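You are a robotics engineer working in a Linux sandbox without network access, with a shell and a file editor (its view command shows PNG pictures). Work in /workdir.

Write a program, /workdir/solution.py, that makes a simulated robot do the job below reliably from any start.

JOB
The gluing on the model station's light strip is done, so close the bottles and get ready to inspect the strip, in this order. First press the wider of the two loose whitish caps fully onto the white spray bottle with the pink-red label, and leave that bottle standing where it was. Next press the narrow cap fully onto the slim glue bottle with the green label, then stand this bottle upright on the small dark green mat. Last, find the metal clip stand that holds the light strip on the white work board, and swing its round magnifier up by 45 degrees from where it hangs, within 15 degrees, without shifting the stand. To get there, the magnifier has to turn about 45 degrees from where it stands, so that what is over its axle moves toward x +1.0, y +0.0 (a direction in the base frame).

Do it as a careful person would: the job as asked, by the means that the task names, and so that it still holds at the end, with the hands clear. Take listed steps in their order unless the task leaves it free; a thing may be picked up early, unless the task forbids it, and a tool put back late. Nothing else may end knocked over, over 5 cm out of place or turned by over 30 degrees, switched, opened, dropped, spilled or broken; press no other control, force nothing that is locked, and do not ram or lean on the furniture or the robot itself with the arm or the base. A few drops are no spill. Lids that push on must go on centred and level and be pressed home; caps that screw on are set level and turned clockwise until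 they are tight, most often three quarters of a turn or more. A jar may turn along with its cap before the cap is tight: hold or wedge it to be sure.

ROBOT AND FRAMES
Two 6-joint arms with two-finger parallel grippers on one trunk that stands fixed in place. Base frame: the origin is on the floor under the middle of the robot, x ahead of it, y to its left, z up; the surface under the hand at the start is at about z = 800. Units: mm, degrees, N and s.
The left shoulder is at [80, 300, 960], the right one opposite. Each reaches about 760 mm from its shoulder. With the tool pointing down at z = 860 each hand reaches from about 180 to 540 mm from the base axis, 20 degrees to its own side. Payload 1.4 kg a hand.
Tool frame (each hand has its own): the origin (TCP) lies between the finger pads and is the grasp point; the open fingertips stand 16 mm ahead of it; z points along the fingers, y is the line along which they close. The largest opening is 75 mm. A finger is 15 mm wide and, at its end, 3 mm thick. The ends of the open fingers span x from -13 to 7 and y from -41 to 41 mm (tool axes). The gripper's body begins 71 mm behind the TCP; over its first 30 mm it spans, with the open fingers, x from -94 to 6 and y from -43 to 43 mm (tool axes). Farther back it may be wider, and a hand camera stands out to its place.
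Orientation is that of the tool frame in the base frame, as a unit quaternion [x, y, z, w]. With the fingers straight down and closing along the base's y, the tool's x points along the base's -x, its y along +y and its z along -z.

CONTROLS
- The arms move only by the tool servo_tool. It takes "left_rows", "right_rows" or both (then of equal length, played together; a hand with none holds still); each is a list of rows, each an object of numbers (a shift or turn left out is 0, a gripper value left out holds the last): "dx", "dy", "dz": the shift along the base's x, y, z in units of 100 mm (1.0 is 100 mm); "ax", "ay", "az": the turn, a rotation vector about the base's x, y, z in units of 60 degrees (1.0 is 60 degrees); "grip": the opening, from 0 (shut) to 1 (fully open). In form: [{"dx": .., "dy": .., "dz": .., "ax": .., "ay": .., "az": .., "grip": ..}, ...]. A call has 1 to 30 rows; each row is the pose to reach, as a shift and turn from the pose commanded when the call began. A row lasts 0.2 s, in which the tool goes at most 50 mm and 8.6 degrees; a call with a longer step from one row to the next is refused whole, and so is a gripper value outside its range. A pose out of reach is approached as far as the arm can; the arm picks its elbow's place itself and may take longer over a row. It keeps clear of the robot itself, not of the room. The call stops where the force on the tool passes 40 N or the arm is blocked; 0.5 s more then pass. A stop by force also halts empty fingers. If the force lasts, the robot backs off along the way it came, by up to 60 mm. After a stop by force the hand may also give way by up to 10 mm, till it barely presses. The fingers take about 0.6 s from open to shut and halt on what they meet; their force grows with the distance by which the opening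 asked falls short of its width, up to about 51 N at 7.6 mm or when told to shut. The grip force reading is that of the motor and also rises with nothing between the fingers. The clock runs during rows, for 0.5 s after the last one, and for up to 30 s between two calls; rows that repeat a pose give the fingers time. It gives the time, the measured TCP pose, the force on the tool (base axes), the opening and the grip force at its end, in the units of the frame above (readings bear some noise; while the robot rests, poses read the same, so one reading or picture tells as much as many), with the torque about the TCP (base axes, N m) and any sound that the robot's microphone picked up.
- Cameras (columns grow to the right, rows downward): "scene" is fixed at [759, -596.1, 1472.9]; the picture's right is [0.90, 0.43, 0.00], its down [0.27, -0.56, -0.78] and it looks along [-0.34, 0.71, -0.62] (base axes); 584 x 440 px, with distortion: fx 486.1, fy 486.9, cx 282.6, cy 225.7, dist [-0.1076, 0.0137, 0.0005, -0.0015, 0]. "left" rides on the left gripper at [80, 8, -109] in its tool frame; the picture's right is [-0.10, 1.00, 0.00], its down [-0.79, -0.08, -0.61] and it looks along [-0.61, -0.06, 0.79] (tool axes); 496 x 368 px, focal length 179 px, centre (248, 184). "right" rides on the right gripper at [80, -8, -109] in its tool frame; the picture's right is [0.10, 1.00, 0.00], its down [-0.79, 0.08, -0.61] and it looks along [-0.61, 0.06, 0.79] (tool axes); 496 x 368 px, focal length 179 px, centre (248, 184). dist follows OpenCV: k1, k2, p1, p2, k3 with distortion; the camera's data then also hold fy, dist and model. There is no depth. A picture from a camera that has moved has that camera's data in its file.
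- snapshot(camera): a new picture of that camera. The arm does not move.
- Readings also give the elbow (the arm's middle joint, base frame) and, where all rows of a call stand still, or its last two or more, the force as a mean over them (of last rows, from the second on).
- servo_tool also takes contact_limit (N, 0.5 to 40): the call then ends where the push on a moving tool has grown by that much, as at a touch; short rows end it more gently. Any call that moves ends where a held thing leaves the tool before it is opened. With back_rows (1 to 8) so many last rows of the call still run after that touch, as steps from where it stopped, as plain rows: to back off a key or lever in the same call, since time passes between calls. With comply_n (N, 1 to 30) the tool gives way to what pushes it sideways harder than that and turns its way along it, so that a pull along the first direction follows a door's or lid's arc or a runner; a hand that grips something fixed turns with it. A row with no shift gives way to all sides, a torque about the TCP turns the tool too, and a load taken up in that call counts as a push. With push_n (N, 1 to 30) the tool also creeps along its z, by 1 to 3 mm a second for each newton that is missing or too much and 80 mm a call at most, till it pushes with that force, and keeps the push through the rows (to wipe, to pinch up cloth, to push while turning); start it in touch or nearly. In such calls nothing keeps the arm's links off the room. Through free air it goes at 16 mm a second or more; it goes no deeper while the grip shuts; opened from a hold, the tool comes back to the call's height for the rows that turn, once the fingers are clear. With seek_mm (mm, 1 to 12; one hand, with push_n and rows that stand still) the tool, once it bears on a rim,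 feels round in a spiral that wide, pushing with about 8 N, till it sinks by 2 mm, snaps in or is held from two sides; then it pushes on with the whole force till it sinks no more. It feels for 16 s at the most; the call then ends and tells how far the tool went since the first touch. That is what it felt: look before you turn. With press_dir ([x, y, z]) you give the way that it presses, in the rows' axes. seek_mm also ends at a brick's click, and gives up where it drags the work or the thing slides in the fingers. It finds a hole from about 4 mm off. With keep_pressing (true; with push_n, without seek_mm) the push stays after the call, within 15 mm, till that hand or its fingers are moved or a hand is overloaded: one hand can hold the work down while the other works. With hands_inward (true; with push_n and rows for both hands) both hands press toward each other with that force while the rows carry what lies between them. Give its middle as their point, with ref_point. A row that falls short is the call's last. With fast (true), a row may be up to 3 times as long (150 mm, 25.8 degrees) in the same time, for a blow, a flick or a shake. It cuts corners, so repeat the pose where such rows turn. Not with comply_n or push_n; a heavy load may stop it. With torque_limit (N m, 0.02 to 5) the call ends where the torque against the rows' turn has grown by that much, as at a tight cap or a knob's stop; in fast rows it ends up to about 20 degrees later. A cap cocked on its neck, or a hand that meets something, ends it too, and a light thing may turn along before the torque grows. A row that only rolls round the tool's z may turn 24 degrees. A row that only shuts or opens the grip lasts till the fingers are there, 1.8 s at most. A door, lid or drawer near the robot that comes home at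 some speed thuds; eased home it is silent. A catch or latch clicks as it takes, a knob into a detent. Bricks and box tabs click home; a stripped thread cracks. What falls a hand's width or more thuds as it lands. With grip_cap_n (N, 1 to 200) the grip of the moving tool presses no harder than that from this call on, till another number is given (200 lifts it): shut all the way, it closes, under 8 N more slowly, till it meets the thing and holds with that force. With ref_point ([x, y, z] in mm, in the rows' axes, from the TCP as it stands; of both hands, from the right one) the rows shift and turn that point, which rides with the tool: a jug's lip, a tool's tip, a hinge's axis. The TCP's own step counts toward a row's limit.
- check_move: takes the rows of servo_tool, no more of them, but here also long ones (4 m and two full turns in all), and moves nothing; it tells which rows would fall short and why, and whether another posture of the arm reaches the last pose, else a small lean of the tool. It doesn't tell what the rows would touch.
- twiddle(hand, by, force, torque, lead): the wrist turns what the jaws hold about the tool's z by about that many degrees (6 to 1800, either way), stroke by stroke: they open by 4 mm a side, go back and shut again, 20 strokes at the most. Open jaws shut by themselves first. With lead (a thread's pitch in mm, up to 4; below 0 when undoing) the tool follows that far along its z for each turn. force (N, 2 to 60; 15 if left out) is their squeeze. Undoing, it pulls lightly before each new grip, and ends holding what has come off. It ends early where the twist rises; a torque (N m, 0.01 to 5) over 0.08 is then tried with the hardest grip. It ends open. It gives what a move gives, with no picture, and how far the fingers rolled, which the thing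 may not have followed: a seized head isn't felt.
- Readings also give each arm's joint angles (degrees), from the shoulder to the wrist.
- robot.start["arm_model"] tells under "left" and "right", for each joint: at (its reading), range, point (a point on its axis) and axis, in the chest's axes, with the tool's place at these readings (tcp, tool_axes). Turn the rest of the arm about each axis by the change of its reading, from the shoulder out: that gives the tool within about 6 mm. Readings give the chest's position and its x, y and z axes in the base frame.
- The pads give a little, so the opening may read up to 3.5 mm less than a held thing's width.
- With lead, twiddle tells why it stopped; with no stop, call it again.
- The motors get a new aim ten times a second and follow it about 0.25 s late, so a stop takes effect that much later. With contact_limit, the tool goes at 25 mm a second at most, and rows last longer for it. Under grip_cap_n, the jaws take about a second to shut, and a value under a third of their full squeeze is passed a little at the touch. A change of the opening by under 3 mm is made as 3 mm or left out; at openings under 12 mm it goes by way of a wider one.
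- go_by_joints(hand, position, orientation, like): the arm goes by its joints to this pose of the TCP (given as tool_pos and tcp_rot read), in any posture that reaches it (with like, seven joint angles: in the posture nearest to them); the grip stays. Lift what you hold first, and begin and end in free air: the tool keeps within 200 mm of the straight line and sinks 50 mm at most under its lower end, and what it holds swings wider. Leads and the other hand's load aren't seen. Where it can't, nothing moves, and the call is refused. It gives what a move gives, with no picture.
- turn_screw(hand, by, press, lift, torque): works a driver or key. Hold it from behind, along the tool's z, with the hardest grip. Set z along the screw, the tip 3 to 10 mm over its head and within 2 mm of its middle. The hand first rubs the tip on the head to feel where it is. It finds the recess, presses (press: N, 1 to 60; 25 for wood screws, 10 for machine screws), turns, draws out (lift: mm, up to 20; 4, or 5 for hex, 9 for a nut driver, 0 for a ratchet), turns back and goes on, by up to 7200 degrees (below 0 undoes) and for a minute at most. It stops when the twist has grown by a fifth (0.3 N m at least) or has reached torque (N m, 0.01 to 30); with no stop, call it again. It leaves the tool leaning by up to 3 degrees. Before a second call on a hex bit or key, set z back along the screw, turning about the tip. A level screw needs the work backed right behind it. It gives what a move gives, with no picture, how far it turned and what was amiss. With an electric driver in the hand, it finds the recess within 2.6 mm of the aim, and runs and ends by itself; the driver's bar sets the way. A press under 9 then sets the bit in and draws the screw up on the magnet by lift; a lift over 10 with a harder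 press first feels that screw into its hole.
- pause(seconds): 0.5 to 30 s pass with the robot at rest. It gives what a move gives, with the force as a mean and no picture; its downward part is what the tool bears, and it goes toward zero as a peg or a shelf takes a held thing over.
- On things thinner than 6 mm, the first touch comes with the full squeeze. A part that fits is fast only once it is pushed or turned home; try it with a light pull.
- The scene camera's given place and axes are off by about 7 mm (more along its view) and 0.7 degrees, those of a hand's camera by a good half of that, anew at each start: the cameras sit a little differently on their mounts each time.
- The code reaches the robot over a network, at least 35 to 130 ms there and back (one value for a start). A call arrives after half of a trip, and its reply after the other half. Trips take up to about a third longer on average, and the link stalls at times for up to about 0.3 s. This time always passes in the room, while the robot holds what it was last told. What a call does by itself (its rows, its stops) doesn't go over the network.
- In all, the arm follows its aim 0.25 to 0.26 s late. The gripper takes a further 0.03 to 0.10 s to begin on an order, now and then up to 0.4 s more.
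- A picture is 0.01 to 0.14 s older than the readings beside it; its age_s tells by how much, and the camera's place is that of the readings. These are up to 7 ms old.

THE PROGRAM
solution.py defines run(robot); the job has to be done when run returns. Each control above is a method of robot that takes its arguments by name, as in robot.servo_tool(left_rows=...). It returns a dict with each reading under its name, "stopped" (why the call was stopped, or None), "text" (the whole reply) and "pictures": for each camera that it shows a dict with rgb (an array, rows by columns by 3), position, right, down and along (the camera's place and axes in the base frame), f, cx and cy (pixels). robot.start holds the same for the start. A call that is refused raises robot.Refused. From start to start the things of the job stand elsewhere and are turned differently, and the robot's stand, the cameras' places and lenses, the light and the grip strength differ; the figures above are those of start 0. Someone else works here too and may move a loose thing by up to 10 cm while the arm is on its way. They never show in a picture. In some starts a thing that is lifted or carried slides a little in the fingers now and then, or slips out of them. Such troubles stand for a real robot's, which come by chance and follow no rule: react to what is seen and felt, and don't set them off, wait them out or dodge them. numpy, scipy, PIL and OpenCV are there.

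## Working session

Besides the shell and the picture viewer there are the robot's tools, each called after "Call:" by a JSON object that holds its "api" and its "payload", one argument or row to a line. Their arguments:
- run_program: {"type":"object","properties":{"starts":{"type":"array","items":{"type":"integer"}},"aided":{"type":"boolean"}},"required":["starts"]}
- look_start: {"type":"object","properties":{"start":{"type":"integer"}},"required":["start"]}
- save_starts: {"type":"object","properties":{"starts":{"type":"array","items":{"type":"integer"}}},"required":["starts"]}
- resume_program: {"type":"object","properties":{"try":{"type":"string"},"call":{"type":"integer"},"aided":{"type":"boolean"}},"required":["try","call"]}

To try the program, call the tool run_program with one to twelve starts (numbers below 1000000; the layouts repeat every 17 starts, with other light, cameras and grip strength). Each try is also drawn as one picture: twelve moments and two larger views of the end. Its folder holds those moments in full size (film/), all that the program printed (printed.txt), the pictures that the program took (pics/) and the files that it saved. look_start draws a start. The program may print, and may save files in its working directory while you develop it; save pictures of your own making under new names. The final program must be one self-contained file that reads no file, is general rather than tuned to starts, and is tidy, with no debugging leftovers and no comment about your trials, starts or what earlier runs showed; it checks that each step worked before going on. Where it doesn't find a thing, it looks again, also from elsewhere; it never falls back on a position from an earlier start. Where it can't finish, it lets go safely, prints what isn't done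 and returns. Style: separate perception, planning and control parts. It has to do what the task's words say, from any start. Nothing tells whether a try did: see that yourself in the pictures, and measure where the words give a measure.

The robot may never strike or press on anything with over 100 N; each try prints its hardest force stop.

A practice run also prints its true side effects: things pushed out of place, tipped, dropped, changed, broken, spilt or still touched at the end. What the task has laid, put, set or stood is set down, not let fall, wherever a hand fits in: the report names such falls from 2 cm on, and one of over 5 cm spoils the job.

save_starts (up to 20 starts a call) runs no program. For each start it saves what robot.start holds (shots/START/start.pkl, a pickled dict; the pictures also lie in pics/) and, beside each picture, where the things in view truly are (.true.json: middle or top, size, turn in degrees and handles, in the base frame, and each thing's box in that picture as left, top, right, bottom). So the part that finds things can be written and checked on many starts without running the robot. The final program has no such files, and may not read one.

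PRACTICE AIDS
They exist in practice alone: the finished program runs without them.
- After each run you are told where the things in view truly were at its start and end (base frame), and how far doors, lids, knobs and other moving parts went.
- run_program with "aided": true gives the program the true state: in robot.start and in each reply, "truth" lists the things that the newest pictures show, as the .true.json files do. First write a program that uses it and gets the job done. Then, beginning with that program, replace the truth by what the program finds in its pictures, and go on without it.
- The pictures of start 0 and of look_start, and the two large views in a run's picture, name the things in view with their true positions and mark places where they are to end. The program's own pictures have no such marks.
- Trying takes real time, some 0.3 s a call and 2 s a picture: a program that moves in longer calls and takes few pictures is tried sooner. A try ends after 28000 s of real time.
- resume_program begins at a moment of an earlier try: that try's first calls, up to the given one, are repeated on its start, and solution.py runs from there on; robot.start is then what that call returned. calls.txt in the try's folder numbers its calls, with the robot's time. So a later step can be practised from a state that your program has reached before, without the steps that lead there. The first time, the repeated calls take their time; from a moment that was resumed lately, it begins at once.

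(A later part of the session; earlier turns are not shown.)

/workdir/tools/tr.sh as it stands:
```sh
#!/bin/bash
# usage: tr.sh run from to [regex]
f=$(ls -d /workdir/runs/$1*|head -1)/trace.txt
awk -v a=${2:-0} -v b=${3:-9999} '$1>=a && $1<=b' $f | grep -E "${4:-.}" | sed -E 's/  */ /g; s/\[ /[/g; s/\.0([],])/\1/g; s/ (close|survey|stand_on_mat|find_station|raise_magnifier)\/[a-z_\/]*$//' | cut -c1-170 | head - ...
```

```bash
cd /workdir && bash tools/tr.sh 024_start43 66 92 'go|fit narrow|PRINT|!!|plan|slide' 30; echo; bash tools/tr.sh 024_start41 14 21 'go|fit wide|PRINT|!!|plan' 30; bash tools/tr.sh 024_start41 134 182 'go right|fit glue|PRINT|!!|plan|located glue' 50;  bash tools/tr.sh 024_start24 128 134 'go right|fit glue|PRINT|!!|plan' 30
```

```text
66 slide right miss [-0.2 -0.3 -1.3]
67 plan capping left 30
68 go right [310. -400. 1000.] yaw -20 pitch 20 miss [-0.2 -1.1 -1.4] rows 15 t 108.70
69 go left [346.2 187.5 965. ] yaw 2 pitch 30 miss [-0.8 0.3 -1.4] rows 10 t 111.40
70 fit narrow cap [436.5 181.6 795.6] err [-3.5 1.6 -4.4] moved [3.7 5.6 -4.4] tilt 0.0 q 0.17 seen 0.47 d 278
70 fit narrow cap [436.5 181.6 795.6] err [-3.5 1.6 -4.4] moved [3.7 5.6 -4.4] tilt 0.0 q 0.17 seen 0.47 d 278
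70 fit narrow cap [561.1 288.7 792.1] err [121.1 108.7 -7.9] moved [15. 2.3 -7.9] tilt 0.2 q 0.39 seen 0.96 d 390
70 fit narrow cap [489.8 199.7 798.9] err [49.8 19.7 -1.1] moved [-0.8 1. -1.1] tilt 0.0 q 0.03 seen 0.47 d 325
71 go left [382.8 164.2 965. ] yaw -0 pitch 30 miss [-0.6 -0.6 -1.7] rows 4 t 113.20
72 fit narrow cap [435.4 180.3 803.2] err [-4.6 0.3 3.2] moved [-3.2 1.5 3.2] tilt 0.0 q 0.90 seen 0.57 d 237
72 PRINT While trying to cap the glue bottle: the left hand cannot get at the narrow cap.
73 go left [310. 400. 1000.] yaw 20 pitch 20 miss [-0.1 -0. -1.1] rows 11 t 116.20
76 go left [450. 230. 990.] yaw -45 pitch 30 miss [-0.1 -0. -0.8] rows 12 t 120.30
79 go right [450. -230. 990.] yaw 45 pitch 30 miss [-1.6 -0.3 -1.9] rows 12 t 126.20
81 go left [310. 400. 1000.] yaw 20 pitch 20 miss [-0.5 -0.8 -0.9] rows 12 t 130.90
82 go right [310. -400. 1000.] yaw -20 pitch 20 miss [-1. 1.5 -0.9] rows 13 t 134.10
82 plan capping left 25
83 go left [369. 233.6 965. ] yaw -58 pitch 30 miss [1.2 -0.1 -0.8] rows 15 t 143.90
84 fit narrow cap [433.9 186.6 804.5] err [-6.1 6.6 4.5] moved [-1.9 3.7 4.5] tilt 0.1 q 0.85 seen 1.00 d 256
85 go left [405.1 229.7 965. ] yaw -57 pitch 30 miss [1. 0.3 -0.3] rows 3 t 145.30
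86 fit narrow cap [433.8 188. 804.4] err [-6.2 8. 4.4] moved [-1.6 3.1 4.4] tilt 0.2 q 0.84 seen 1.00 d 235
88 go left [430.1 188.6 856.6] yaw -17 pitch 25 miss [-1.1 1. -1. ] rows 11 t 149.40
89 fit narrow cap [433.9 187.5 804.6] err [-6.1 7.5 4.6] moved [0. 0. 0.] tilt 0.0 q 0.00 seen 0.00 d 156
91 PRINT While trying to cap the glue bottle: the narrow cap is not where it was.
92 go left [310. 400. 1000.] yaw 20 pitch 20 miss [-0.6 -0.1 0.6] rows 14 t 155.80

14 go left [550.7 161.6 980. ] yaw -16 pitch 55 miss [1.1 -1.7 -1. ] rows 15 t 37.30
16 go left [547.5 218.1 980. ] yaw -40 pitch 55 miss [-0.2 -0. -1.8] rows 6 t 39.10
17 plan capping left 30
18 go left [446.1 109.6 965. ] yaw -26 pitch 30 miss [1.4 0.2 -1.7] rows 8 t 43.00
19 fit wide cap [498.2 -97. 790.2] err [-1.8 13. -9.8] moved [7.4 -12.7 -9.8] tilt 0.8 q 0.91 seen 1.00 d 334
20 go left [474.6 -68.7 965. ] yaw -42 pitch 30 miss [1.2 -1.4 3.8] rows 9 t 45.60
21 fit wide cap [510.5 -106.4 798.5] err [10.5 3.6 -1.5] moved [1.5 -1.6 -1.5] tilt 0.3 q 0.88 seen 1.00 d 242
21 PRINT While trying to cap the spray bottle: the left hand cannot get at the wide cap.
140 go right [580.6 -48.6 965. ] yaw 26 pitch 35 miss [2.8 -0.8 1.2] rows 7 t 225.70
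141 fit glue bottle [667.3 -8.3 793.3] err [12.3 -8.3 -10.7] moved [5.6 -1.8 -6.7] tilt 3.7 q 0.39 seen 1.00 d 255
141 fit glue bottle [667.3 -8.3 793.3] err [12.3 -8.3 -10.7] moved [5.6 -1.8 -6.7] tilt 3.7 q 0.39 seen 1.00 d 255
141 fit glue bottle [747.9 93. 814.5] err [92.9 93. 10.5] moved [-20.8 -20.8 14.5] tilt 2.4 q 0.28 seen 0.92 d 365
141 PRINT While trying to stand the glue bottle on the mat: the glue bottle is not where it was seen.
142 go right [310. -400. 1000.] yaw -20 pitch 20 miss [0. 0.7 -0.8] rows 18 t 230.40
146 fit glue bottle [465.7 102.8 859.7] err [-189.3 102.8 55.7] moved [-29.7 16.7 59.7] tilt 1.9 q 0.43 seen 0.78 d 313
148 go right [290. -140. 990.] yaw 30 pitch 10 miss [0.5 -0.9 -1.1] rows 12 t 241.20
149 fit glue bottle [451.7 25.2 841.2] err [-203.3 25.2 37.2] moved [-45.6 -48.7 41.2] tilt 3.8 q 0.51 seen 0.66 d 366
151 go right [310. -400. 1000.] yaw -20 pitch 20 miss [0.4 0.6 -0.6] rows 12 t 249.10
151 located glue bottle [646.5 -0.2 800. ] err [-8.5 -0.2 -4. ] support 0.17
152 go right [566.4 -41.2 965. ] yaw 27 pitch 35 miss [0.1 1.6 3. ] rows 18 t 258.80
153 fit glue bottle [654. -10.4 803.8] err [-1. -10.4 -0.2] moved [-3.3 -5.5 3.8] tilt 4.7 q 0.40 seen 1.00 d 248
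153 fit glue bottle [654. -10.4 803.8] err [-1. -10.4 -0.2] moved [-3.3 -5.5 3.8] tilt 4.7 q 0.40 seen 1.00 d 248
153 fit glue bottle [741.8 92.5 815.2] err [86.8 92.5 11.2] moved [-14.1 -21.4 15.2] tilt 7.5 q 0.29 seen 1.00 d 369
153 PRINT While trying to stand the glue bottle on the mat: the glue bottle is not where it was seen.
154 go right [310. -400. 1000.] yaw -20 pitch 20 miss [-0.6 -0.1 0.6] rows 18 t 263.50
158 fit glue bottle [460.6 120.5 830.8] err [-194.4 120.5 26.8] moved [-37.3 36.9 30.8] tilt 7.1 q 0.42 seen 1.00 d 288
160 go right [330. -340. 990.] yaw -10 pitch 20 miss [-1.1 -1.4 -1.5] rows 5 t 270.00
161 fit glue bottle [435.4 -15.6 846.2] err [-219.6 -15.6 42.2] moved [-47.3 -63.7 46.2] tilt 4.4 q 0.61 seen 0.39 d 244
163 go right [310. -400. 1000.] yaw -20 pitch 20 miss [-0.6 1.7 1.1] rows 5 t 274.60
163 located glue bottle [640.1 8.5 800. ] err [-14.9 8.5 -4. ] support 0.30
163 plan carry 24.42 right 55
163 plan carry 24.42 right 55
164 go right [596.5 -48.2 965. ] yaw 25 pitch 40 miss [-0.4 0.7 2.2] rows 19 t 287.80
166 go right [596. -15. 965.] yaw 28 pitch 40 miss [1.6 -0.7 1.8] rows 3 t 289.80
167 fit glue bottle [654. -11.4 811.9] err [-1. -11.4 7.9] moved [-9.6 -8.2 11.9] tilt 3.3 q 0.52 seen 1.00 d 200
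169 go right [651. -14.2 890. ] yaw 26 pitch 55 miss [0.1 -0.9 3.7] rows 8 t 294.60
170 fit glue bottle [651.8 -15.3 808.2] err [-3.2 -15.3 4.2] moved [-2.8 -2.8 -3.8] tilt 0.1 q 0.40 seen 0.59 d 130
172 fit glue bottle [668.3 -3.7 802. ] err [13.3 -3.7 -2. ] moved [16.5 11.6 -6.2] tilt 0.8 q 0.28 seen 0.63 d 155
174 fit glue bottle [650.9 -11.5 807.3] err [-4.1 -11.5 3.3] moved [-17.4 -7.8 5.4] tilt 0.3 q 0.43 seen 0.50 d 116
176 fit glue bottle [650.4 -12.8 809. ] err [-4.6 -12.8 5. ] moved [-0.5 -1.2 1.7] tilt 0.4 q 0.31 seen 0.53 d 137
178 fit glue bottle [676.1 4.2 799.5] err [21.1 4.2 -4.5] moved [25.8 17. -9.5] tilt 0.4 q 0.19 seen 0.66 d 169
180 PRINT While trying to stand the glue bottle on the mat: the glue bottle is not where it was.
181 go right [310. -400. 1000.] yaw -20 pitch 20 miss [-0.5 -1.5 2.5] rows 21 t 317.50
133 go right [572.9 -47.5 965. ] yaw 26 pitch 35 miss [-0. 0.4 -0.5] rows 7 t 189.30
134 fit glue bottle [646.9 -6.1 800.6] err [-4.1 -5.1 -3.4] moved [3.7 -1.3 0.6] tilt 7.3 q 0.40 seen 1.00 d 232
134 fit glue bottle [646.9 -6.1 800.6] err [-4.1 -5.1 -3.4] moved [3.7 -1.3 0.6] tilt 7.3 q 0.40 seen 1.00 d 232
134 fit glue bottle [646.9 -6.2 800.7] err [-4.1 -5.2 -3.3] moved [17.2 6.8 0.7] tilt 7.4 q 0.40 seen 1.00 d 231
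134 PRINT While trying to stand the glue bottle on the mat: the glue bottle is not where it was seen.
```

```bash
cd /workdir && wc -l src/* && cat src/00_head.py src/10_things.py src/20_view.py
```

```text
   74 src/00_head.py
  170 src/10_things.py
   98 src/20_view.py
  250 src/22_fit.py
   53 src/24_finger.py
   66 src/26_bench.py
  304 src/30_plan.py
  221 src/40_arm.py
  412 src/50_job.py
 1648 total
"""Cap the spray bottle and the glue bottle, stand the glue bottle on the green mat, and swing the magnifier up.

Lengths are in mm, angles in degrees and forces in N, in the base frame unless a name says otherwise.
"""
import copy
import re
from dataclasses import dataclass

import cv2
import numpy as np
from scipy.ndimage import maximum_filter
from scipy.spatial.transform import Rotation

# ======================================================================================================================
# Geometry
# ======================================================================================================================

UP = np.array([0.0, 0.0, 1.0])


def turn(rotvec):
    """Rotation matrix of a rotation vector."""
    return Rotation.from_rotvec(np.asarray(rotvec, float), degrees=True).as_matrix()


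def turn_of(matrix):
    """Rotation vector of a rotation matrix."""
    return Rotation.from_matrix(matrix).as_rotvec(degrees=True)


def length(vector):
    return float(np.linalg.norm(vector))


def unit(vector):
    return vector / np.maximum(np.linalg.norm(vector, axis=-1, keepdims=True), 1e-9)


def level(vector):
    """The horizontal part of a vector."""
    return np.asarray(vector, float) * [1.0, 1.0, 0.0]


def heading(yaw):
    return np.array([np.cos(np.radians(yaw)), np.sin(np.radians(yaw)), 0.0])


def yaw_of(vector):
    return float(np.degrees(np.arctan2(vector[1], vector[0])))


def angle_between(a, b):
    return float(np.degrees(np.arccos(np.clip(unit(a) @ unit(b), -1.0, 1.0))))


def turn_onto(a, b):
    """The shortest turn that takes direction a to direction b."""
    return turn(unit(np.cross(a, b)) * angle_between(a, b))


def tool_rotation(yaw, pitch):
    """Tool axes for jaws that close level, the fingers leaning from straight down toward the heading."""
    return turn([0, 0, yaw]) @ turn([0, -pitch, 0]) @ np.diag([-1.0, 1.0, -1.0])


def lattice(*ticks):
    """All combinations of the ticks, one to a row."""
    return np.stack(np.meshgrid(*ticks, indexing="ij"), -1).reshape(-1, len(ticks))


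def span(reach, pitch):
    """Ticks at this pitch, from at least -reach to at least reach."""
    count = np.ceil(reach / pitch)
    return np.arange(-count, count + 0.5) * pitch


# ======================================================================================================================
# The things of the job
# ======================================================================================================================

class Shape:
    """A body of revolution, given by its (radius, height) profile from the foot up."""

    def __init__(self, name, profile, scale=1.0):
        self.name = name
        self.profile = np.array(profile, float) * scale
        self.radius, self.height = self.profile.max(0)
        self.is_bottle = self.height > 50

    def topped_by(self, cap, seat):
        """This shape with a cap whose rim sits at that height."""
        return Shape(self.name, np.vstack([self.profile[self.profile[:, 1] < seat], cap.profile + [0, seat]]))

    def contains(self, offsets, axis):
        """Which of these offsets from the foot lie inside the body."""
        height = offsets @ axis
        radius = np.sqrt(np.maximum((offsets ** 2).sum(-1) - height ** 2, 0))
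        return radius < np.interp(height, self.profile[:, 1], self.profile[:, 0], left=-1, right=-1)

    def outline(self, foot, axis, eye, step):
        """Points on the silhouette as seen from eye, about step apart, and their outward normals."""
        to_eye = eye - foot
        rise = to_eye @ axis
        distance = max(length(to_eye - rise * axis), 1e-3)
        front = (to_eye - rise * axis) / distance
        corners = np.vstack([[0, 0], self.profile, [0, self.height]])
        sides = np.diff(corners, axis=0)
        normals = unit(sides[:, ::-1] * [1, -1])
        found = []  # rows of: radius, height, angle from the front, radial and axial part of the normal
        for start, side, normal in zip(corners, sides, normals):
            if normal[0] > 0.05:
                count = max(1, round(length(side) / step))
                r, z = (start + (np.arange(count)[:, None] + 0.5) / count * side).T
                cosine = (r + normal[1] / normal[0] * (z - rise)) / distance
                rows = np.c_[r, z, np.arccos(np.clip(cosine, -1, 1)), np.tile(normal, (count, 1))]
                found.append(rows[np.abs(cosine) < 1])
        for (r, z), below, above in zip(self.profile, normals, normals[1:]):
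            if below[0] * above[1] > below[1] * above[0]:
                count = max(3, int(np.pi * r / step))
                around = (np.arange(count) + 0.5) / count * np.pi
                sight = np.c_[r - distance * np.cos(around), np.full(count, z - rise)]
                a, b = sight @ below, sight @ above
                normal = unit(np.abs(b)[:, None] * below + np.abs(a)[:, None] * above)
                found.append(np.c_[np.full(count, r), np.full(count, z), around, normal][a * b < 0])
        rows = np.vstack(found)
        rows = np.vstack([rows, rows * [1, 1, -1, 1, 1]])
        outward = np.cos(rows[:, 2:3]) * front + np.sin(rows[:, 2:3]) * np.cross(axis, front)
        points = rows[:, :1] * outward + rows[:, 1:2] * axis
        normals = rows[:, 3:4] * outward + rows[:, 4:5] * axis
        along = np.linspace(-0.6, 0.6, 81)[:, None] * self.height
        probes = (points + 0.3 * normals)[:, None] + unit(points - to_eye)[:, None] * along
        free = ~self.contains(probes, axis).any(1)
        return foot + points[free], normals[free]


@dataclass
class Body:
    """A shape at a place; if it was fitted to a picture, also how well, and how much of it was in view."""

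    shape: Shape
    foot: np.ndarray
    axis: np.ndarray
    quality: float = 0.0
    seen: float = 0.0
    tilt_covariance: np.ndarray = None

    @property
    def name(self):
        return self.shape.name

    @property
    def middle(self):
        return self.point(self.shape.height / 2)

    @property
    def tilt(self):
        return angle_between(self.axis, UP)

    def point(self, height):
        return self.foot + height * self.axis

    def placed(self, position, rotation):
        """The same body, given in a frame's own axes, in the axes that hold that frame."""
        return Body(self.shape, position + rotation @ self.foot, rotation @ self.axis)

    def relative_to(self, position, rotation):
        return Body(self.shape, (self.foot - position) @ rotation, self.axis @ rotation)


@dataclass
class Closure:
    """A bottle and its push-on cap."""

    bottle: Shape
    cap: Shape
    seat: float  # height of the cap's rim on the closed bottle
    grip_height: float  # of the tool's point over the cap's rim
    grip_width: float  # the opening of jaws that hold the cap
    ledges: tuple = ()  # heights of flat tops on which a cap that is off centre comes to rest


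SPRAY = Closure(
    Shape("spray bottle", [(17.5, 0), (18.1, 1.2), (18.1, 70.5), (17.3, 75.7), (15.2, 78.8), (14.3, 79), (14.1, 95.6),
                           (13.2, 97.4), (8.6, 97.9), (8.5, 103.8), (2.1, 104), (2.1, 109), (6.25, 109.5),
                           (6.25, 119.8), (5, 121)], 1.012),
    Shape("wide cap", [(11.1, 0), (11.1, 2.5), (10.8, 3.5), (10, 25), (9.4, 27), (8, 28)], 0.972),
    seat=98.0, grip_height=25.0, grip_width=19.5, ledges=(104.3, 122.0))
GLUE = Closure(
    Shape("glue bottle", [(11, 0), (13.1, 2.2), (13.1, 56.5), (12.3, 61.9), (10, 66), (8.45, 68.1), (8.4, 74.8),
                          (7.3, 76.8), (4.2, 77.6), (3.6, 81), (1, 95)]),
    Shape("narrow cap", [(6.1, 0), (6.1, 1.6), (4.3, 8.5), (3.55, 14), (3.55, 20.3), (4.9, 20.8), (4.9, 22.5)], 0.98),
    seat=77.0, grip_height=24.0, grip_width=9.5)

BENCH_HEIGHT = 800.0
BENCH_MIDDLE, BENCH_REACH = np.array([450.0, 0.0, BENCH_HEIGHT]), (220.0, 420.0)  # the part that the hands can work on
MAT_SIZE, MAT_THICKNESS = (230.0, 114.0), 4.0
WORK_BOARD = ((0.0, 35.0), (150.0, 200.0))  # beyond the mat's far edge: from what distance on things stand how high

RING_RADIUS, RING_THICKNESS, LENS_RADIUS = 30.0, 8.0, 28.4
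RING_HEIGHT = BENCH_HEIGHT + 56.0
RING_ARM = np.array([-69.0, 3.0, -25.0])  # from the hinge to the middle of the hanging ring
STAND_FOOT = np.array([12.0, 4.0, -52.0])  # from the hinge to the middle of the stand's foot
RING_NORMAL = unit(np.array([-0.63, 0.53, 0.57]))
HINGE_AXIS = unit(np.array([0.04, 1.0, 0.0]))  # what is over the axle moves toward +x
RING_YAW = yaw_of(-RING_NORMAL)
SWING = 45.0
SWING_SLACK = 3.0  # the magnifier stays this many degrees behind the hand
BEAR_DOWN = 2.0  # the hand aims this much too low, which keeps the light stand on its feet
PIVOT_SHIFT = np.array([0.0, 0.0, 6.0])  # it turns about a point this far from the hinge, so as not to push the stand

PRESS_LIMIT = 30.0
CARRY_GRIP_HEIGHT = 48.0


@dataclass
class Mat:
    middle: np.ndarray
    along: np.ndarray
    across: np.ndarray  # away from the robot

    def margin(self, points):
        """How far points lie inside the mat's edges."""
        return (np.divide(MAT_SIZE, 2) - np.abs((points - self.middle) @ np.c_[self.along, self.across])).min(-1)


@dataclass
class Magnifier:
    hinge: np.ndarray
    angle: float = 0.0  # swung up from where it hung

    @property
    def swung(self):
        return turn(HINGE_AXIS * self.angle)

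    @property
    def middle(self):
        return self.hinge + self.swung @ RING_ARM

    @property
    def normal(self):
        return self.swung @ RING_NORMAL

    def moved_to(self, middle):
        return Magnifier(self.hinge + middle - self.middle, self.angle)


# ======================================================================================================================
# Perception
# ======================================================================================================================

def edge_slope(image):
    """The image's gradient, squashed so that a strong edge counts little more than a clear one."""
    soft = cv2.GaussianBlur(image, (0, 0), 0.9)
    slope = np.dstack([cv2.Sobel(soft, cv2.CV_32F, 1, 0), cv2.Sobel(soft, cv2.CV_32F, 0, 1)]) / 8
    return slope / np.sqrt((slope ** 2).sum(-1, keepdims=True) + 6.0 ** 2)


def sample(image, pixels):
    """Interpolated values on a two-dimensional array of pixels."""
    pixels = np.clip(pixels, -9, 9999).astype(np.float32)
    return cv2.remap(image, pixels[..., 0], pixels[..., 1], cv2.INTER_CUBIC, borderMode=cv2.BORDER_REPLICATE)


def circle(radius, normal, count):
    first = unit(np.cross(normal, [0.0, 0.0, 1.0] if abs(normal[2]) < 0.9 else [1.0, 0.0, 0.0]))
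    around = np.linspace(0, 2 * np.pi, count, endpoint=False)[:, None]
    return radius * (np.cos(around) * first + np.sin(around) * np.cross(normal, first))


class View:
    """One picture with the camera that took it, and a mask of the pixels that something known covers."""

    def __init__(self, picture):
        self.position = np.array(picture["position"], float)
        axes = np.array([picture["right"], picture["down"], picture["along"]], float)
        self.rotation = Rotation.from_matrix(axes.T).as_matrix()
        self.focal = np.array([picture["f"], picture.get("fy", picture["f"])], float)
        self.centre = np.array([picture["cx"], picture["cy"]], float) - 0.5
        self.dist = np.array(picture["dist"], float) if "dist" in picture else None
        colour = np.array(picture["rgb"][..., :3], np.float32)
        self.size = np.array(colour.shape[1::-1])
        self.hidden = np.zeros(colour.shape[:2], np.uint8)
        self.colour = colour * (130.0 / max(float(np.percentile(colour[..., 1], 85)), 30.0))
        self.pale = cv2.GaussianBlur(self.colour[..., 2] - 0.35 * self.colour[..., 0], (0, 0), 0.6)
        self.slope = edge_slope(self.pale)

    def copy(self):
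        view = copy.copy(self)
        view.hidden = self.hidden.copy()
        return view

    def project(self, points):
        local = (points - self.position) @ self.rotation
        xy = local[..., :2] / np.maximum(local[..., 2:], 1e-3)
        if self.dist is not None:
            k1, k2, p1, p2, k3 = self.dist
            x, y = xy[..., :1], xy[..., 1:]
            rr = np.minimum(x * x + y * y, 1.5)
            skew = np.concatenate([2 * p1 * x * y + p2 * (rr + 2 * x * x), p1 * (rr + 2 * y * y) + 2 * p2 * x * y], -1)
            xy = xy * (1 + rr * (k1 + rr * (k2 + rr * k3))) + skew
        return xy * self.focal + self.centre

    def depth(self, points):
        return (points - self.position) @ self.rotation[:, 2]

    def scale_at(self, point):
        """Millimetres that one pixel covers at a point."""
        return max(float(self.depth(point)), 10.0) / self.focal[0]

    def flatten(self, normals):
        """The directions in the picture of an outline's normals."""
        return unit((normals @ self.rotation)[:, :2])

    def lookup(self, image, pixels):
        """Nearest-pixel values, and which of the pixels are in plain view."""
        index = np.rint(np.clip(pixels, -1, self.size)).astype(int)
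        inside = np.all((index >= 3) & (index < self.size - 3), -1)
        x, y = np.minimum(index[..., 0], self.size[0] - 1), np.minimum(index[..., 1], self.size[1] - 1)
        return image[y, x], inside & (self.hidden[y, x] == 0)

    def sees(self, pixels):
        return self.lookup(self.hidden, pixels)[1]

    def share_seen(self, body):
        return float(self.sees(self.project(body.point(np.linspace(0, body.shape.height, 7)[:, None]))).mean())

    def cover(self, corners, convex=True):
        """Mask a polygon, or the hull of some points, with a rim of one pixel."""
        if self.depth(corners).min() > 5:
            pixels = np.rint(np.clip(self.project(corners), -2000, 2000) * 16).astype(np.int32)
            pixels = cv2.convexHull(pixels) if convex else pixels
            cv2.fillPoly(self.hidden, [pixels], 1, shift=4)
            cv2.polylines(self.hidden, [pixels], True, 1, 2, shift=4)

    def cover_body(self, body, margin=0.5):
        rings = [body.point(height) + circle(radius + margin, body.axis, 16) for radius, height in body.shape.profile]
        for lower, upper in zip(rings, rings[1:]):
            self.cover(np.vstack([lower, upper]))

    def cover_spheres(self, spheres):
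        for sphere in spheres:
            self.cover(sphere[:3] + circle(sphere[3], unit(sphere[:3] - self.position), 12))
```

```bash
cd /workdir && cat src/50_job.py
```

```text
class Job:
    """The steps of the job, each with its checks."""

    ATTEMPTS = 4
    CAP_GRIP, BOTTLE_GRIP, RING_GRIP = 22.0, 12.0, 14.0
    # Places for the left hand to look round from, mirrored for the right: x, y, yaw and pitch.
    SURVEY_PLACES = [(340, 200, -20, 20), (450, 230, -45, 30), (290, 140, -30, 10), (330, 340, 10, 20)]

    def __init__(self, robot):
        self.robot = robot
        self.arms = [Arm(robot, "left"), Arm(robot, "right")]
        self.bench = Bench()
        self.surveys = 0
        self.taken_at = None  # the pose in which the last thing was gripped

    def do(self):
        steps = [("find the things", self.find_station),
                 ("cap the spray bottle", lambda: self.close(SPRAY)),
                 ("cap the glue bottle", lambda: self.close(GLUE)),
                 ("stand the glue bottle on the mat", self.stand_on_mat),
                 ("swing the magnifier up", self.raise_magnifier)]
        for arm in self.arms:
            arm.slide(level(arm.pose[0]) + LOOKOUT_HEIGHT * UP, tool_rotation(0, 10), step=20.0)
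        for index, (name, step) in enumerate(steps):
            if not self.attempt(name, step):
                print("Not done:", "; ".join(name for name, _ in steps[index:]))
                break
        else:
            print("All done.")
        self.attempt("clear the hands", self.clear_hands)

    def attempt(self, name, step):
        for count in range(self.ATTEMPTS):
            try:
                if count:
                    self.clear_hands()
                    self.survey()
                step()
                return True
            except (Setback, ValueError) as setback:
                print(f"While trying to {name}: {setback}.")
        return False

    # ---- Moving about and looking ----

    def obstacles(self, arm, *ignored):
        other = next(other for other in self.arms if other is not arm)
        position, rotation = other.pose
        hand = [np.r_[point[:2], 2000, 75] for point in (position, position + rotation @ CAMERA_PLACE)]
        return np.vstack([self.bench.obstacles(*ignored), hand])

    def go(self, arm, pose, *ignored):
        arm.travel(pose, self.obstacles(arm, *ignored), 28.0 if arm.held is None else 16.0)

    def rest(self, *arms):
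        for arm in arms:
            pose = np.array([310.0, 400.0 * arm.side, LOOKOUT_HEIGHT + 35]), tool_rotation(20 * arm.side, 20)
            if length(arm.pose[0] - pose[0]) > 30:
                self.go(arm, pose)

    def make_room_for(self, arm):
        self.rest(*[other for other in self.arms if other is not arm])

    def nearest_arm(self, point):
        """The arm that is nearest to a point, once the other is out of its way."""
        arm = min(self.arms, key=lambda arm: length(point - arm.base))
        self.make_room_for(arm)
        return arm

    def clear_hands(self):
        for arm in self.arms:
            if arm.held is not None:
                self.put_aside(arm)
        self.rest(*self.arms)

    def scene_view(self):
        view = View(self.robot.snapshot(camera="scene")["pictures"]["scene"])
        for arm in self.arms:
            view.cover_spheres(arm.spheres())
        return view

    def survey(self):
        """Place all loose things and the mat, looking from one place after another while any is missing."""
        self.rest(*self.arms)
        views = [self.scene_view()]
        self.bench.mat = self.bench.mat or find_mat(views[0], 1.0)
        for _ in self.SURVEY_PLACES:
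            x, y, yaw, pitch = self.SURVEY_PLACES[self.surveys % len(self.SURVEY_PLACES)]
            self.surveys += 1
            for arm in self.arms:
                arm.open_to(FULL_OPENING)
                self.go(arm, (np.array([x, y * arm.side, LOOKOUT_HEIGHT + 25]), tool_rotation(yaw * arm.side, pitch)))
                views.append(arm.look())
                bottle = find_any_bottle(views[-1], self.bench.shapes)
                if bottle is not None:
                    arm.learn_plumb(views[-1], bottle, doubt=1.2)
                self.bench.mat = self.bench.mat or find_mat(views[-1], 1.1)
            self.rest(*self.arms)
            if not self.bench.locate_all(views[:1] + views[1:][-4:]) and self.bench.mat:
                return
        self.bench.mat = self.bench.mat or find_mat(self.scene_view(), 0.7)
        unseen = [shape.name for shape in self.bench.shapes if shape.name not in self.bench.bodies]
        if unseen or not self.bench.mat:
            raise Setback("could not find the " + " and the ".join(unseen or ["mat"]))

    def look_over(self, arm, name):
        """Bring a hand's camera over a thing, and measure it and all around it."""
        for _ in range(3):
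            expected, distance = self.bench.bodies[name], 50.0 if arm.held is None else 10.0
            self.go(arm, plan_lookout(arm, expected.foot, distance, expected, self.bench.obstacles(name)))
            view, pose = arm.look(), arm.pose
            found = [self.bench.bodies[name] for name in self.bench.refresh(view)]
            bottles = [body for body in found if body.shape.is_bottle]
            if bottles:
                arm.learn_plumb(view, min(bottles, key=lambda bottle: np.trace(bottle.tilt_covariance)))
            for body in found:
                self.bench.put(Body(body.shape, body.relative_to(*pose).placed(*arm.pose).foot, UP))
            if name not in [body.name for body in found]:
                raise Setback(f"the {name} is not where it was seen")
            if length(level(self.bench.bodies[name].foot - expected.foot)) < 35:
                return self.bench.bodies[name]
        raise Setback(f"the {name} does not stay in one place")

    def measure(self, arm, name, plumb=False, by_base=False):
        """Measure a standing thing from close by."""
        view, known = arm.look(), self.bench.bodies[name]
        self.bench.cover_others(view, name)
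        if by_base:
            body = fit_base(view, known)
        else:
            body = fit_body(view, known, search=12.0, tilt_sd=2.0 if known.shape.is_bottle else 0.5)
        if body.quality < (0.25 if by_base else 0.4) or body.seen < 0.2 or length(body.foot - known.foot) > 25:
            raise Setback(f"the {name} is not where it was")
        if plumb:
            body = arm.learn_plumb(view, body)
        self.bench.put(Body(body.shape, body.foot, UP))
        return body

    # ---- Picking up and setting down ----

    def pick(self, arm, name, rotation, heights, width, force):
        """Come down on a thing by these heights of the tool over its foot, grip it and lift it."""
        body = self.bench.bodies[name]
        arm.open_to(opening_for(body.shape))
        self.go(arm, grip_pose(body.foot, heights[0], rotation))
        try:
            body = self.straddle(arm, name, rotation, heights)
            arm.shut(force)
            if abs(arm.opening - width) > 3.5:
                raise Setback(f"the jaws did not close on the {name}")
        except Setback:
            arm.open_to(opening_for(body.shape))
            arm.back_out()
            raise
        seen = Body(body.shape, body.foot, UP).relative_to(*arm.pose)
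        arm.held, arm.held_width = Body(body.shape, seen.foot * [1, 0, 1], unit(seen.axis * [1, 0, 1])), arm.opening
        self.bench.take(name)
        self.taken_at = arm.pose
        arm.slide(arm.pose[0] + 20 * UP)
        arm.look()

    def straddle(self, arm, name, rotation, heights):
        """Lower the open jaws round a thing, measuring it at each height. Returns it as last measured."""
        by_base = self.bench.bodies[name].shape.is_bottle
        for height in heights[1:]:
            arm.slide(*grip_pose(self.measure(arm, name, by_base=by_base).foot, height, rotation))
        for tolerance in (1.5, 1.5, 2.0, 2.0, 3.0, 3.0):
            body = self.measure(arm, name, by_base=by_base)
            position = grip_pose(body.foot, heights[-1], rotation)[0]
            if length((position - arm.pose[0]) * [1, 1, 0.7]) < tolerance * (1.5 if by_base else 1.0):
                return body
            arm.slide(position, rotation, step=1.0)
        raise Setback(f"the jaws do not get round the {name}")

    def set_down(self, arm, surface):
        """Lower the held thing until the surface bears it, and let it go."""
        (position, rotation), stalls = arm.pose, 0
        while stalls < 2:
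            if arm.load_lost or arm.load.foot[2] < surface - 25:
                raise Setback(f"nothing bears the {arm.held.name}")
            height = arm.pose[0][2]
            position = position - 3 * UP
            arm.slide(position, rotation, step=1.5)
            at_rest = height - arm.pose[0][2] < 1.2 and arm.load.foot[2] < surface + 14
            stalls = stalls + 1 if at_rest or arm.pose[0][2] - position[2] > 12 else 0
        arm.slide(arm.pose[0] - 1.5 * UP)
        self.bench.put(Body(arm.held.shape, arm.load.foot, UP))
        self.let_go(arm)

    def let_go(self, arm):
        arm.open_to(opening_for(arm.held.shape))
        arm.slide(arm.pose[0] + 30 * UP, step=8.0)

    def put_aside(self, arm):
        """Put the held thing back where it was taken, unless it has slipped out."""
        arm.play([arm.aim] * 2)
        if arm.load_lost:
            self.bench.put(Body(arm.held.shape, level(arm.load.foot) + BENCH_HEIGHT * UP, UP))
            self.let_go(arm)
        else:
            self.go(arm, shifted(self.taken_at, 20 * UP))
            self.set_down(arm, arm.held.placed(*self.taken_at).foot[2])

    # ---- The steps ----

    def find_station(self):
        if not self.surveys:
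            self.survey()
        mat = self.bench.mat
        for along in (160, -160, 400, -400):
            point = mat.middle + along * mat.along
            arm, views = self.nearest_arm(point), []
            for distance, yaw in ((100.0, arm.bearing(point)), (130.0, RING_YAW)):
                self.go(arm, plan_ring_view(arm, point, distance, yaw))
                views.append(arm.look())
            magnifier, score = find_magnifier(views, point)
            if score > 0.5:
                self.bench.magnifier = magnifier
                return
        raise Setback("could not find the magnifier")

    def close(self, closure):
        """Press a cap onto its bottle, and see that the bottle still stands."""
        name = closure.bottle.name
        if closure.cap.name in self.bench.bodies:
            arm, pitch = plan_capping(self.arms, closure, self.bench)
            self.make_room_for(arm)
            self.look_over(arm, name)
            self.fetch_cap(arm, closure, pitch)
            self.fit_cap(arm, closure, pitch)
            self.bench.put(Body(closure.bottle.topped_by(closure.cap, closure.seat), self.bench.bodies[name].foot, UP))
            self.let_go(arm)
            self.measure(arm, name)
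        else:
            self.look_over(self.nearest_arm(self.bench.bodies[name].foot), name)

    def fetch_cap(self, arm, closure, pitch):
        cap = self.look_over(arm, closure.cap.name)
        rotation = plan_cap_pick(arm, cap, closure, pitch, self.obstacles(arm, cap.name))[1]
        if rotation is None:
            raise Setback(f"the {arm.name} hand cannot get at the {cap.name}")
        heights = [closure.grip_height + rise for rise in (28, 12, 0)]
        self.pick(arm, cap.name, rotation, heights, closure.grip_width, self.CAP_GRIP)

    def fit_cap(self, arm, closure, pitch):
        """Bring the held cap down on its bottle until it snaps home, correcting the aim by where it lands."""
        bottle = self.look_over(arm, closure.bottle.name)
        rotation = plan_cap_press(arm, bottle, closure, pitch, self.obstacles(arm, bottle.name))[1]
        if rotation is None:
            raise Setback(f"the {arm.name} hand cannot get at the {bottle.name}")
        self.go(arm, arm.pose_for_load(bottle.point(closure.bottle.height + 18), rotation))
        error = np.zeros(3)
        for ahead in (0.0, 0.0, 0.0, -2.5, 2.5, -5.0, 5.0):
            offset = error + ahead * unit(level(rotation[:, 2]))
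            try:
                foot = self.centre_cap(arm, closure, rotation, offset)
                if self.lower_cap(arm, closure, rotation, foot) and self.seat_cap(arm, closure, rotation, foot):
                    return
                error = error + ledge_error(arm, closure, foot)
            except Setback:
                self.lift_cap(arm, closure)
                raise
            self.lift_cap(arm, closure)
        raise Setback(f"the {closure.cap.name} does not go down on its bottle")

    def centre_cap(self, arm, closure, rotation, offset):
        """Bring the held cap just over its bottle, taken to stand off by this offset. Returns the bottle's foot."""
        top = closure.bottle.height
        for tolerance in (0.0, 1.2, 1.2, 1.5, 1.5, 2.0, 2.5):
            bottle = self.measure(arm, closure.bottle.name, plumb=True)
            foot = bottle.point(top) + offset - top * UP
            miss = foot + top * UP - arm.load.foot
            if length(level(miss)) < tolerance and miss[2] > -9:
                return foot
            arm.slide(*arm.pose_for_load(foot + (top + (5 if tolerance else 9)) * UP, rotation), step=2.0)
        raise Setback(f"the {closure.cap.name} does not come to rest over its bottle")

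    def lower_cap(self, arm, closure, rotation, foot):
        """Lower the centred cap to just over its seat. Tells whether its way was free."""
        top = closure.bottle.height
        for height in np.linspace(top - 1, closure.seat + 7, 1 + round((top - closure.seat - 8) / 4)):
            pose = arm.pose_for_load(foot + height * UP, rotation)
            arm.slide(*pose, step=2.0)
            if arm.pose[0][2] - pose[0][2] > 5.5 or length(arm.pose[0] - pose[0]) > 7.5:
                return False
        return True

    def lift_cap(self, arm, closure):
        """Take the held cap straight up, clear of its bottle."""
        clear = self.bench.bodies[closure.bottle.name].point(closure.bottle.height + 16)
        arm.slide(arm.pose[0] + max(clear[2] - arm.load.foot[2], 0) * UP)

    def seat_cap(self, arm, closure, rotation, foot):
        """Press the lowered cap home; while its rim catches on the neck, raise it a little and try close by."""
        forward = yaw_of(rotation[:, 2])
        for nudge in (0.0 * UP, *(1.5 * heading(forward + direction) for direction in (180, 60, -60))):
            if self.press(arm, foot + closure.seat * UP):
                return True
            foot = foot + ledge_error(arm, closure, foot)
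            for height in (11, 7):
                arm.slide(*arm.pose_for_load(foot + nudge + (closure.seat + height) * UP, rotation), step=2.0)
        return self.press(arm, foot + closure.seat * UP)

    def press(self, arm, seat):
        """Press ever harder while the cap is down at its seat, then ease off. Tells whether it went home."""
        start, rotation = arm.pose
        lead = np.clip(arm.aim - arm.joints, -arm.FRICTION_LAG, arm.FRICTION_LAG)
        arm.sounds.clear()
        for force in np.arange(2.0, PRESS_LIMIT + 1, 2.0):
            snapped = arm.sounds[-1:] == ["snap"]
            arm.push((level(start) + arm.pose[0][2] * UP, rotation), lead, force)
            gap = arm.load.foot[2] - seat[2]
            if snapped or gap > (8.0 if force < 6 else 4.5) or length(level(arm.pose[0] - start)) > 9:
                break
        bottomed = force == PRESS_LIMIT and abs(gap) < 1.5
        for force in np.arange(force - 4, 0, -4):
            arm.push((level(start) + arm.pose[0][2] * UP, rotation), 0.0, force)
        arm.push(arm.pose, 0.0, 0.0)
        return arm.sounds[-1:] == ["snap"] or bottomed

    def stand_on_mat(self):
        """Carry the glue bottle to the mat, by way of a place between the hands if no hand reaches both well."""
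        name, bench = GLUE.bottle.name, self.bench
        if bench.mat.margin(bench.bodies[name].foot) < 25:
            cost, arm, pitch = plan_carry(self.arms, bench.bodies[name], mat_spots(bench.mat), bench.obstacles(name))
            taker = min(self.arms, key=lambda arm: length(bench.mat.middle - arm.base))
            if cost > 40 and length(level(bench.bodies[name].foot - taker.base)) > EASY_REACH + 30:
                self.carry(name, lambda: relay_spots(bench.bodies[name], taker, bench))
            self.carry(name, lambda: mat_spots(bench.mat))
        arm = self.nearest_arm(bench.mat.middle)
        bottle = self.look_over(arm, name)
        bench.mat = find_mat(arm.look(), 1.1) or bench.mat
        if bench.mat.margin(bottle.foot) < bottle.shape.radius:
            raise Setback(f"the {name} does not stand wholly on the mat")

    def carry(self, name, spots):
        """Stand a bottle on the best of the spots that this function gives."""
        _, arm, pitch = plan_carry(self.arms, self.bench.bodies[name], spots(), self.bench.obstacles(name))
        if arm is None:
            raise Setback(f"no hand can carry the {name}")
        self.make_room_for(arm)
        if length(level(self.bench.mat.middle - arm.base)) < 690:
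            self.go(arm, plan_lookout(arm, self.bench.mat.middle))
            self.bench.mat = find_mat(arm.look(), 1.1) or self.bench.mat
        bottle, obstacles = self.look_over(arm, name), self.obstacles(arm, name)
        rotation = plan_bottle_grip(arm, bottle, pitch, obstacles)[1]
        _, foot, final_rotation = plan_spot(arm, bottle.shape, pitch, spots(), obstacles)
        if rotation is None or foot is None:
            raise Setback(f"the {arm.name} hand cannot carry the {name}")
        heights = [CARRY_GRIP_HEIGHT + rise for rise in (30, 0)]
        self.pick(arm, name, rotation, heights, 2 * bottle.shape.radius - 1, self.BOTTLE_GRIP)
        self.go(arm, arm.pose_for_load(foot + 22 * UP, final_rotation))
        arm.look()
        self.set_down(arm, foot[2])

    def raise_magnifier(self):
        arm = self.nearest_arm(self.bench.magnifier.middle)
        arm.open_to(FULL_OPENING)
        vantage = plan_ring_view(arm, self.bench.magnifier.middle, 110.0, RING_YAW + 8)
        self.go(arm, vantage)
        view, known = arm.look(), self.bench.magnifier
        ring, score = fit_ring(view, known, 20.0)
        if score < 0.5 and known.angle:
            ring, score = measure_swing(view, known.hinge)
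        elif score < 0.5:
            self.find_station()
        for _ in range(4):
            if score < 0.5:
                raise Setback("the magnifier is not where it was")
            self.bench.magnifier = ring
            if abs(ring.angle - SWING) < 9:
                return
            self.swing(arm, ring, SWING + SWING_SLACK * np.sign(SWING - ring.angle))
            self.go(arm, vantage)
            ring, score = measure_swing(arm.look(), ring.hinge)
        raise Setback("the magnifier does not stay at its angle")

    def swing(self, arm, ring, goal):
        """Take the magnifier by its rim and turn it about its hinge, in as many strokes as the arm's reach needs."""
        obstacles = self.obstacles(arm)
        rotation = plan_ring_grip(arm, ring, goal, obstacles)
        self.go(arm, ring_grip_pose(ring, rotation, 65.0))
        try:
            for back in (35, 18, 0):
                found, score = fit_ring(arm.look(), ring, 15.0)
                if score < 0.6:
                    raise Setback("lost sight of the magnifier")
                ring = found
                arm.slide(*ring_grip_pose(ring, rotation, back))
            for _ in range(4):
                arm.shut(self.RING_GRIP)
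                if abs(arm.opening - 2 * RING_RADIUS) > 4:
                    raise Setback("the jaws did not close on the magnifier")
                gripped = (ring.middle - arm.pose[0]) @ arm.pose[1]
                for angle, pose in plan_stroke(arm, arm.pose, ring, goal):
                    arm.follow([pose], loaded=True)
                    ring = Magnifier(ring.hinge, angle)
                ring = ring.moved_to(arm.pose[0] + arm.pose[1] @ gripped)
                arm.open_to(FULL_OPENING)
                if abs(goal - ring.angle) < 5:
                    break
                arm.slide(*ring_grip_pose(ring, plan_ring_grip(arm, ring, goal, obstacles)), step=6.0)
        finally:
            self.bench.magnifier = ring
            arm.open_to(FULL_OPENING)
            arm.slide(*ring_grip_pose(ring, turn(10 * -arm.pose[1][:, 1]) @ arm.pose[1], 65.0), step=8.0)


def run(robot):
    Job(robot).do()
```

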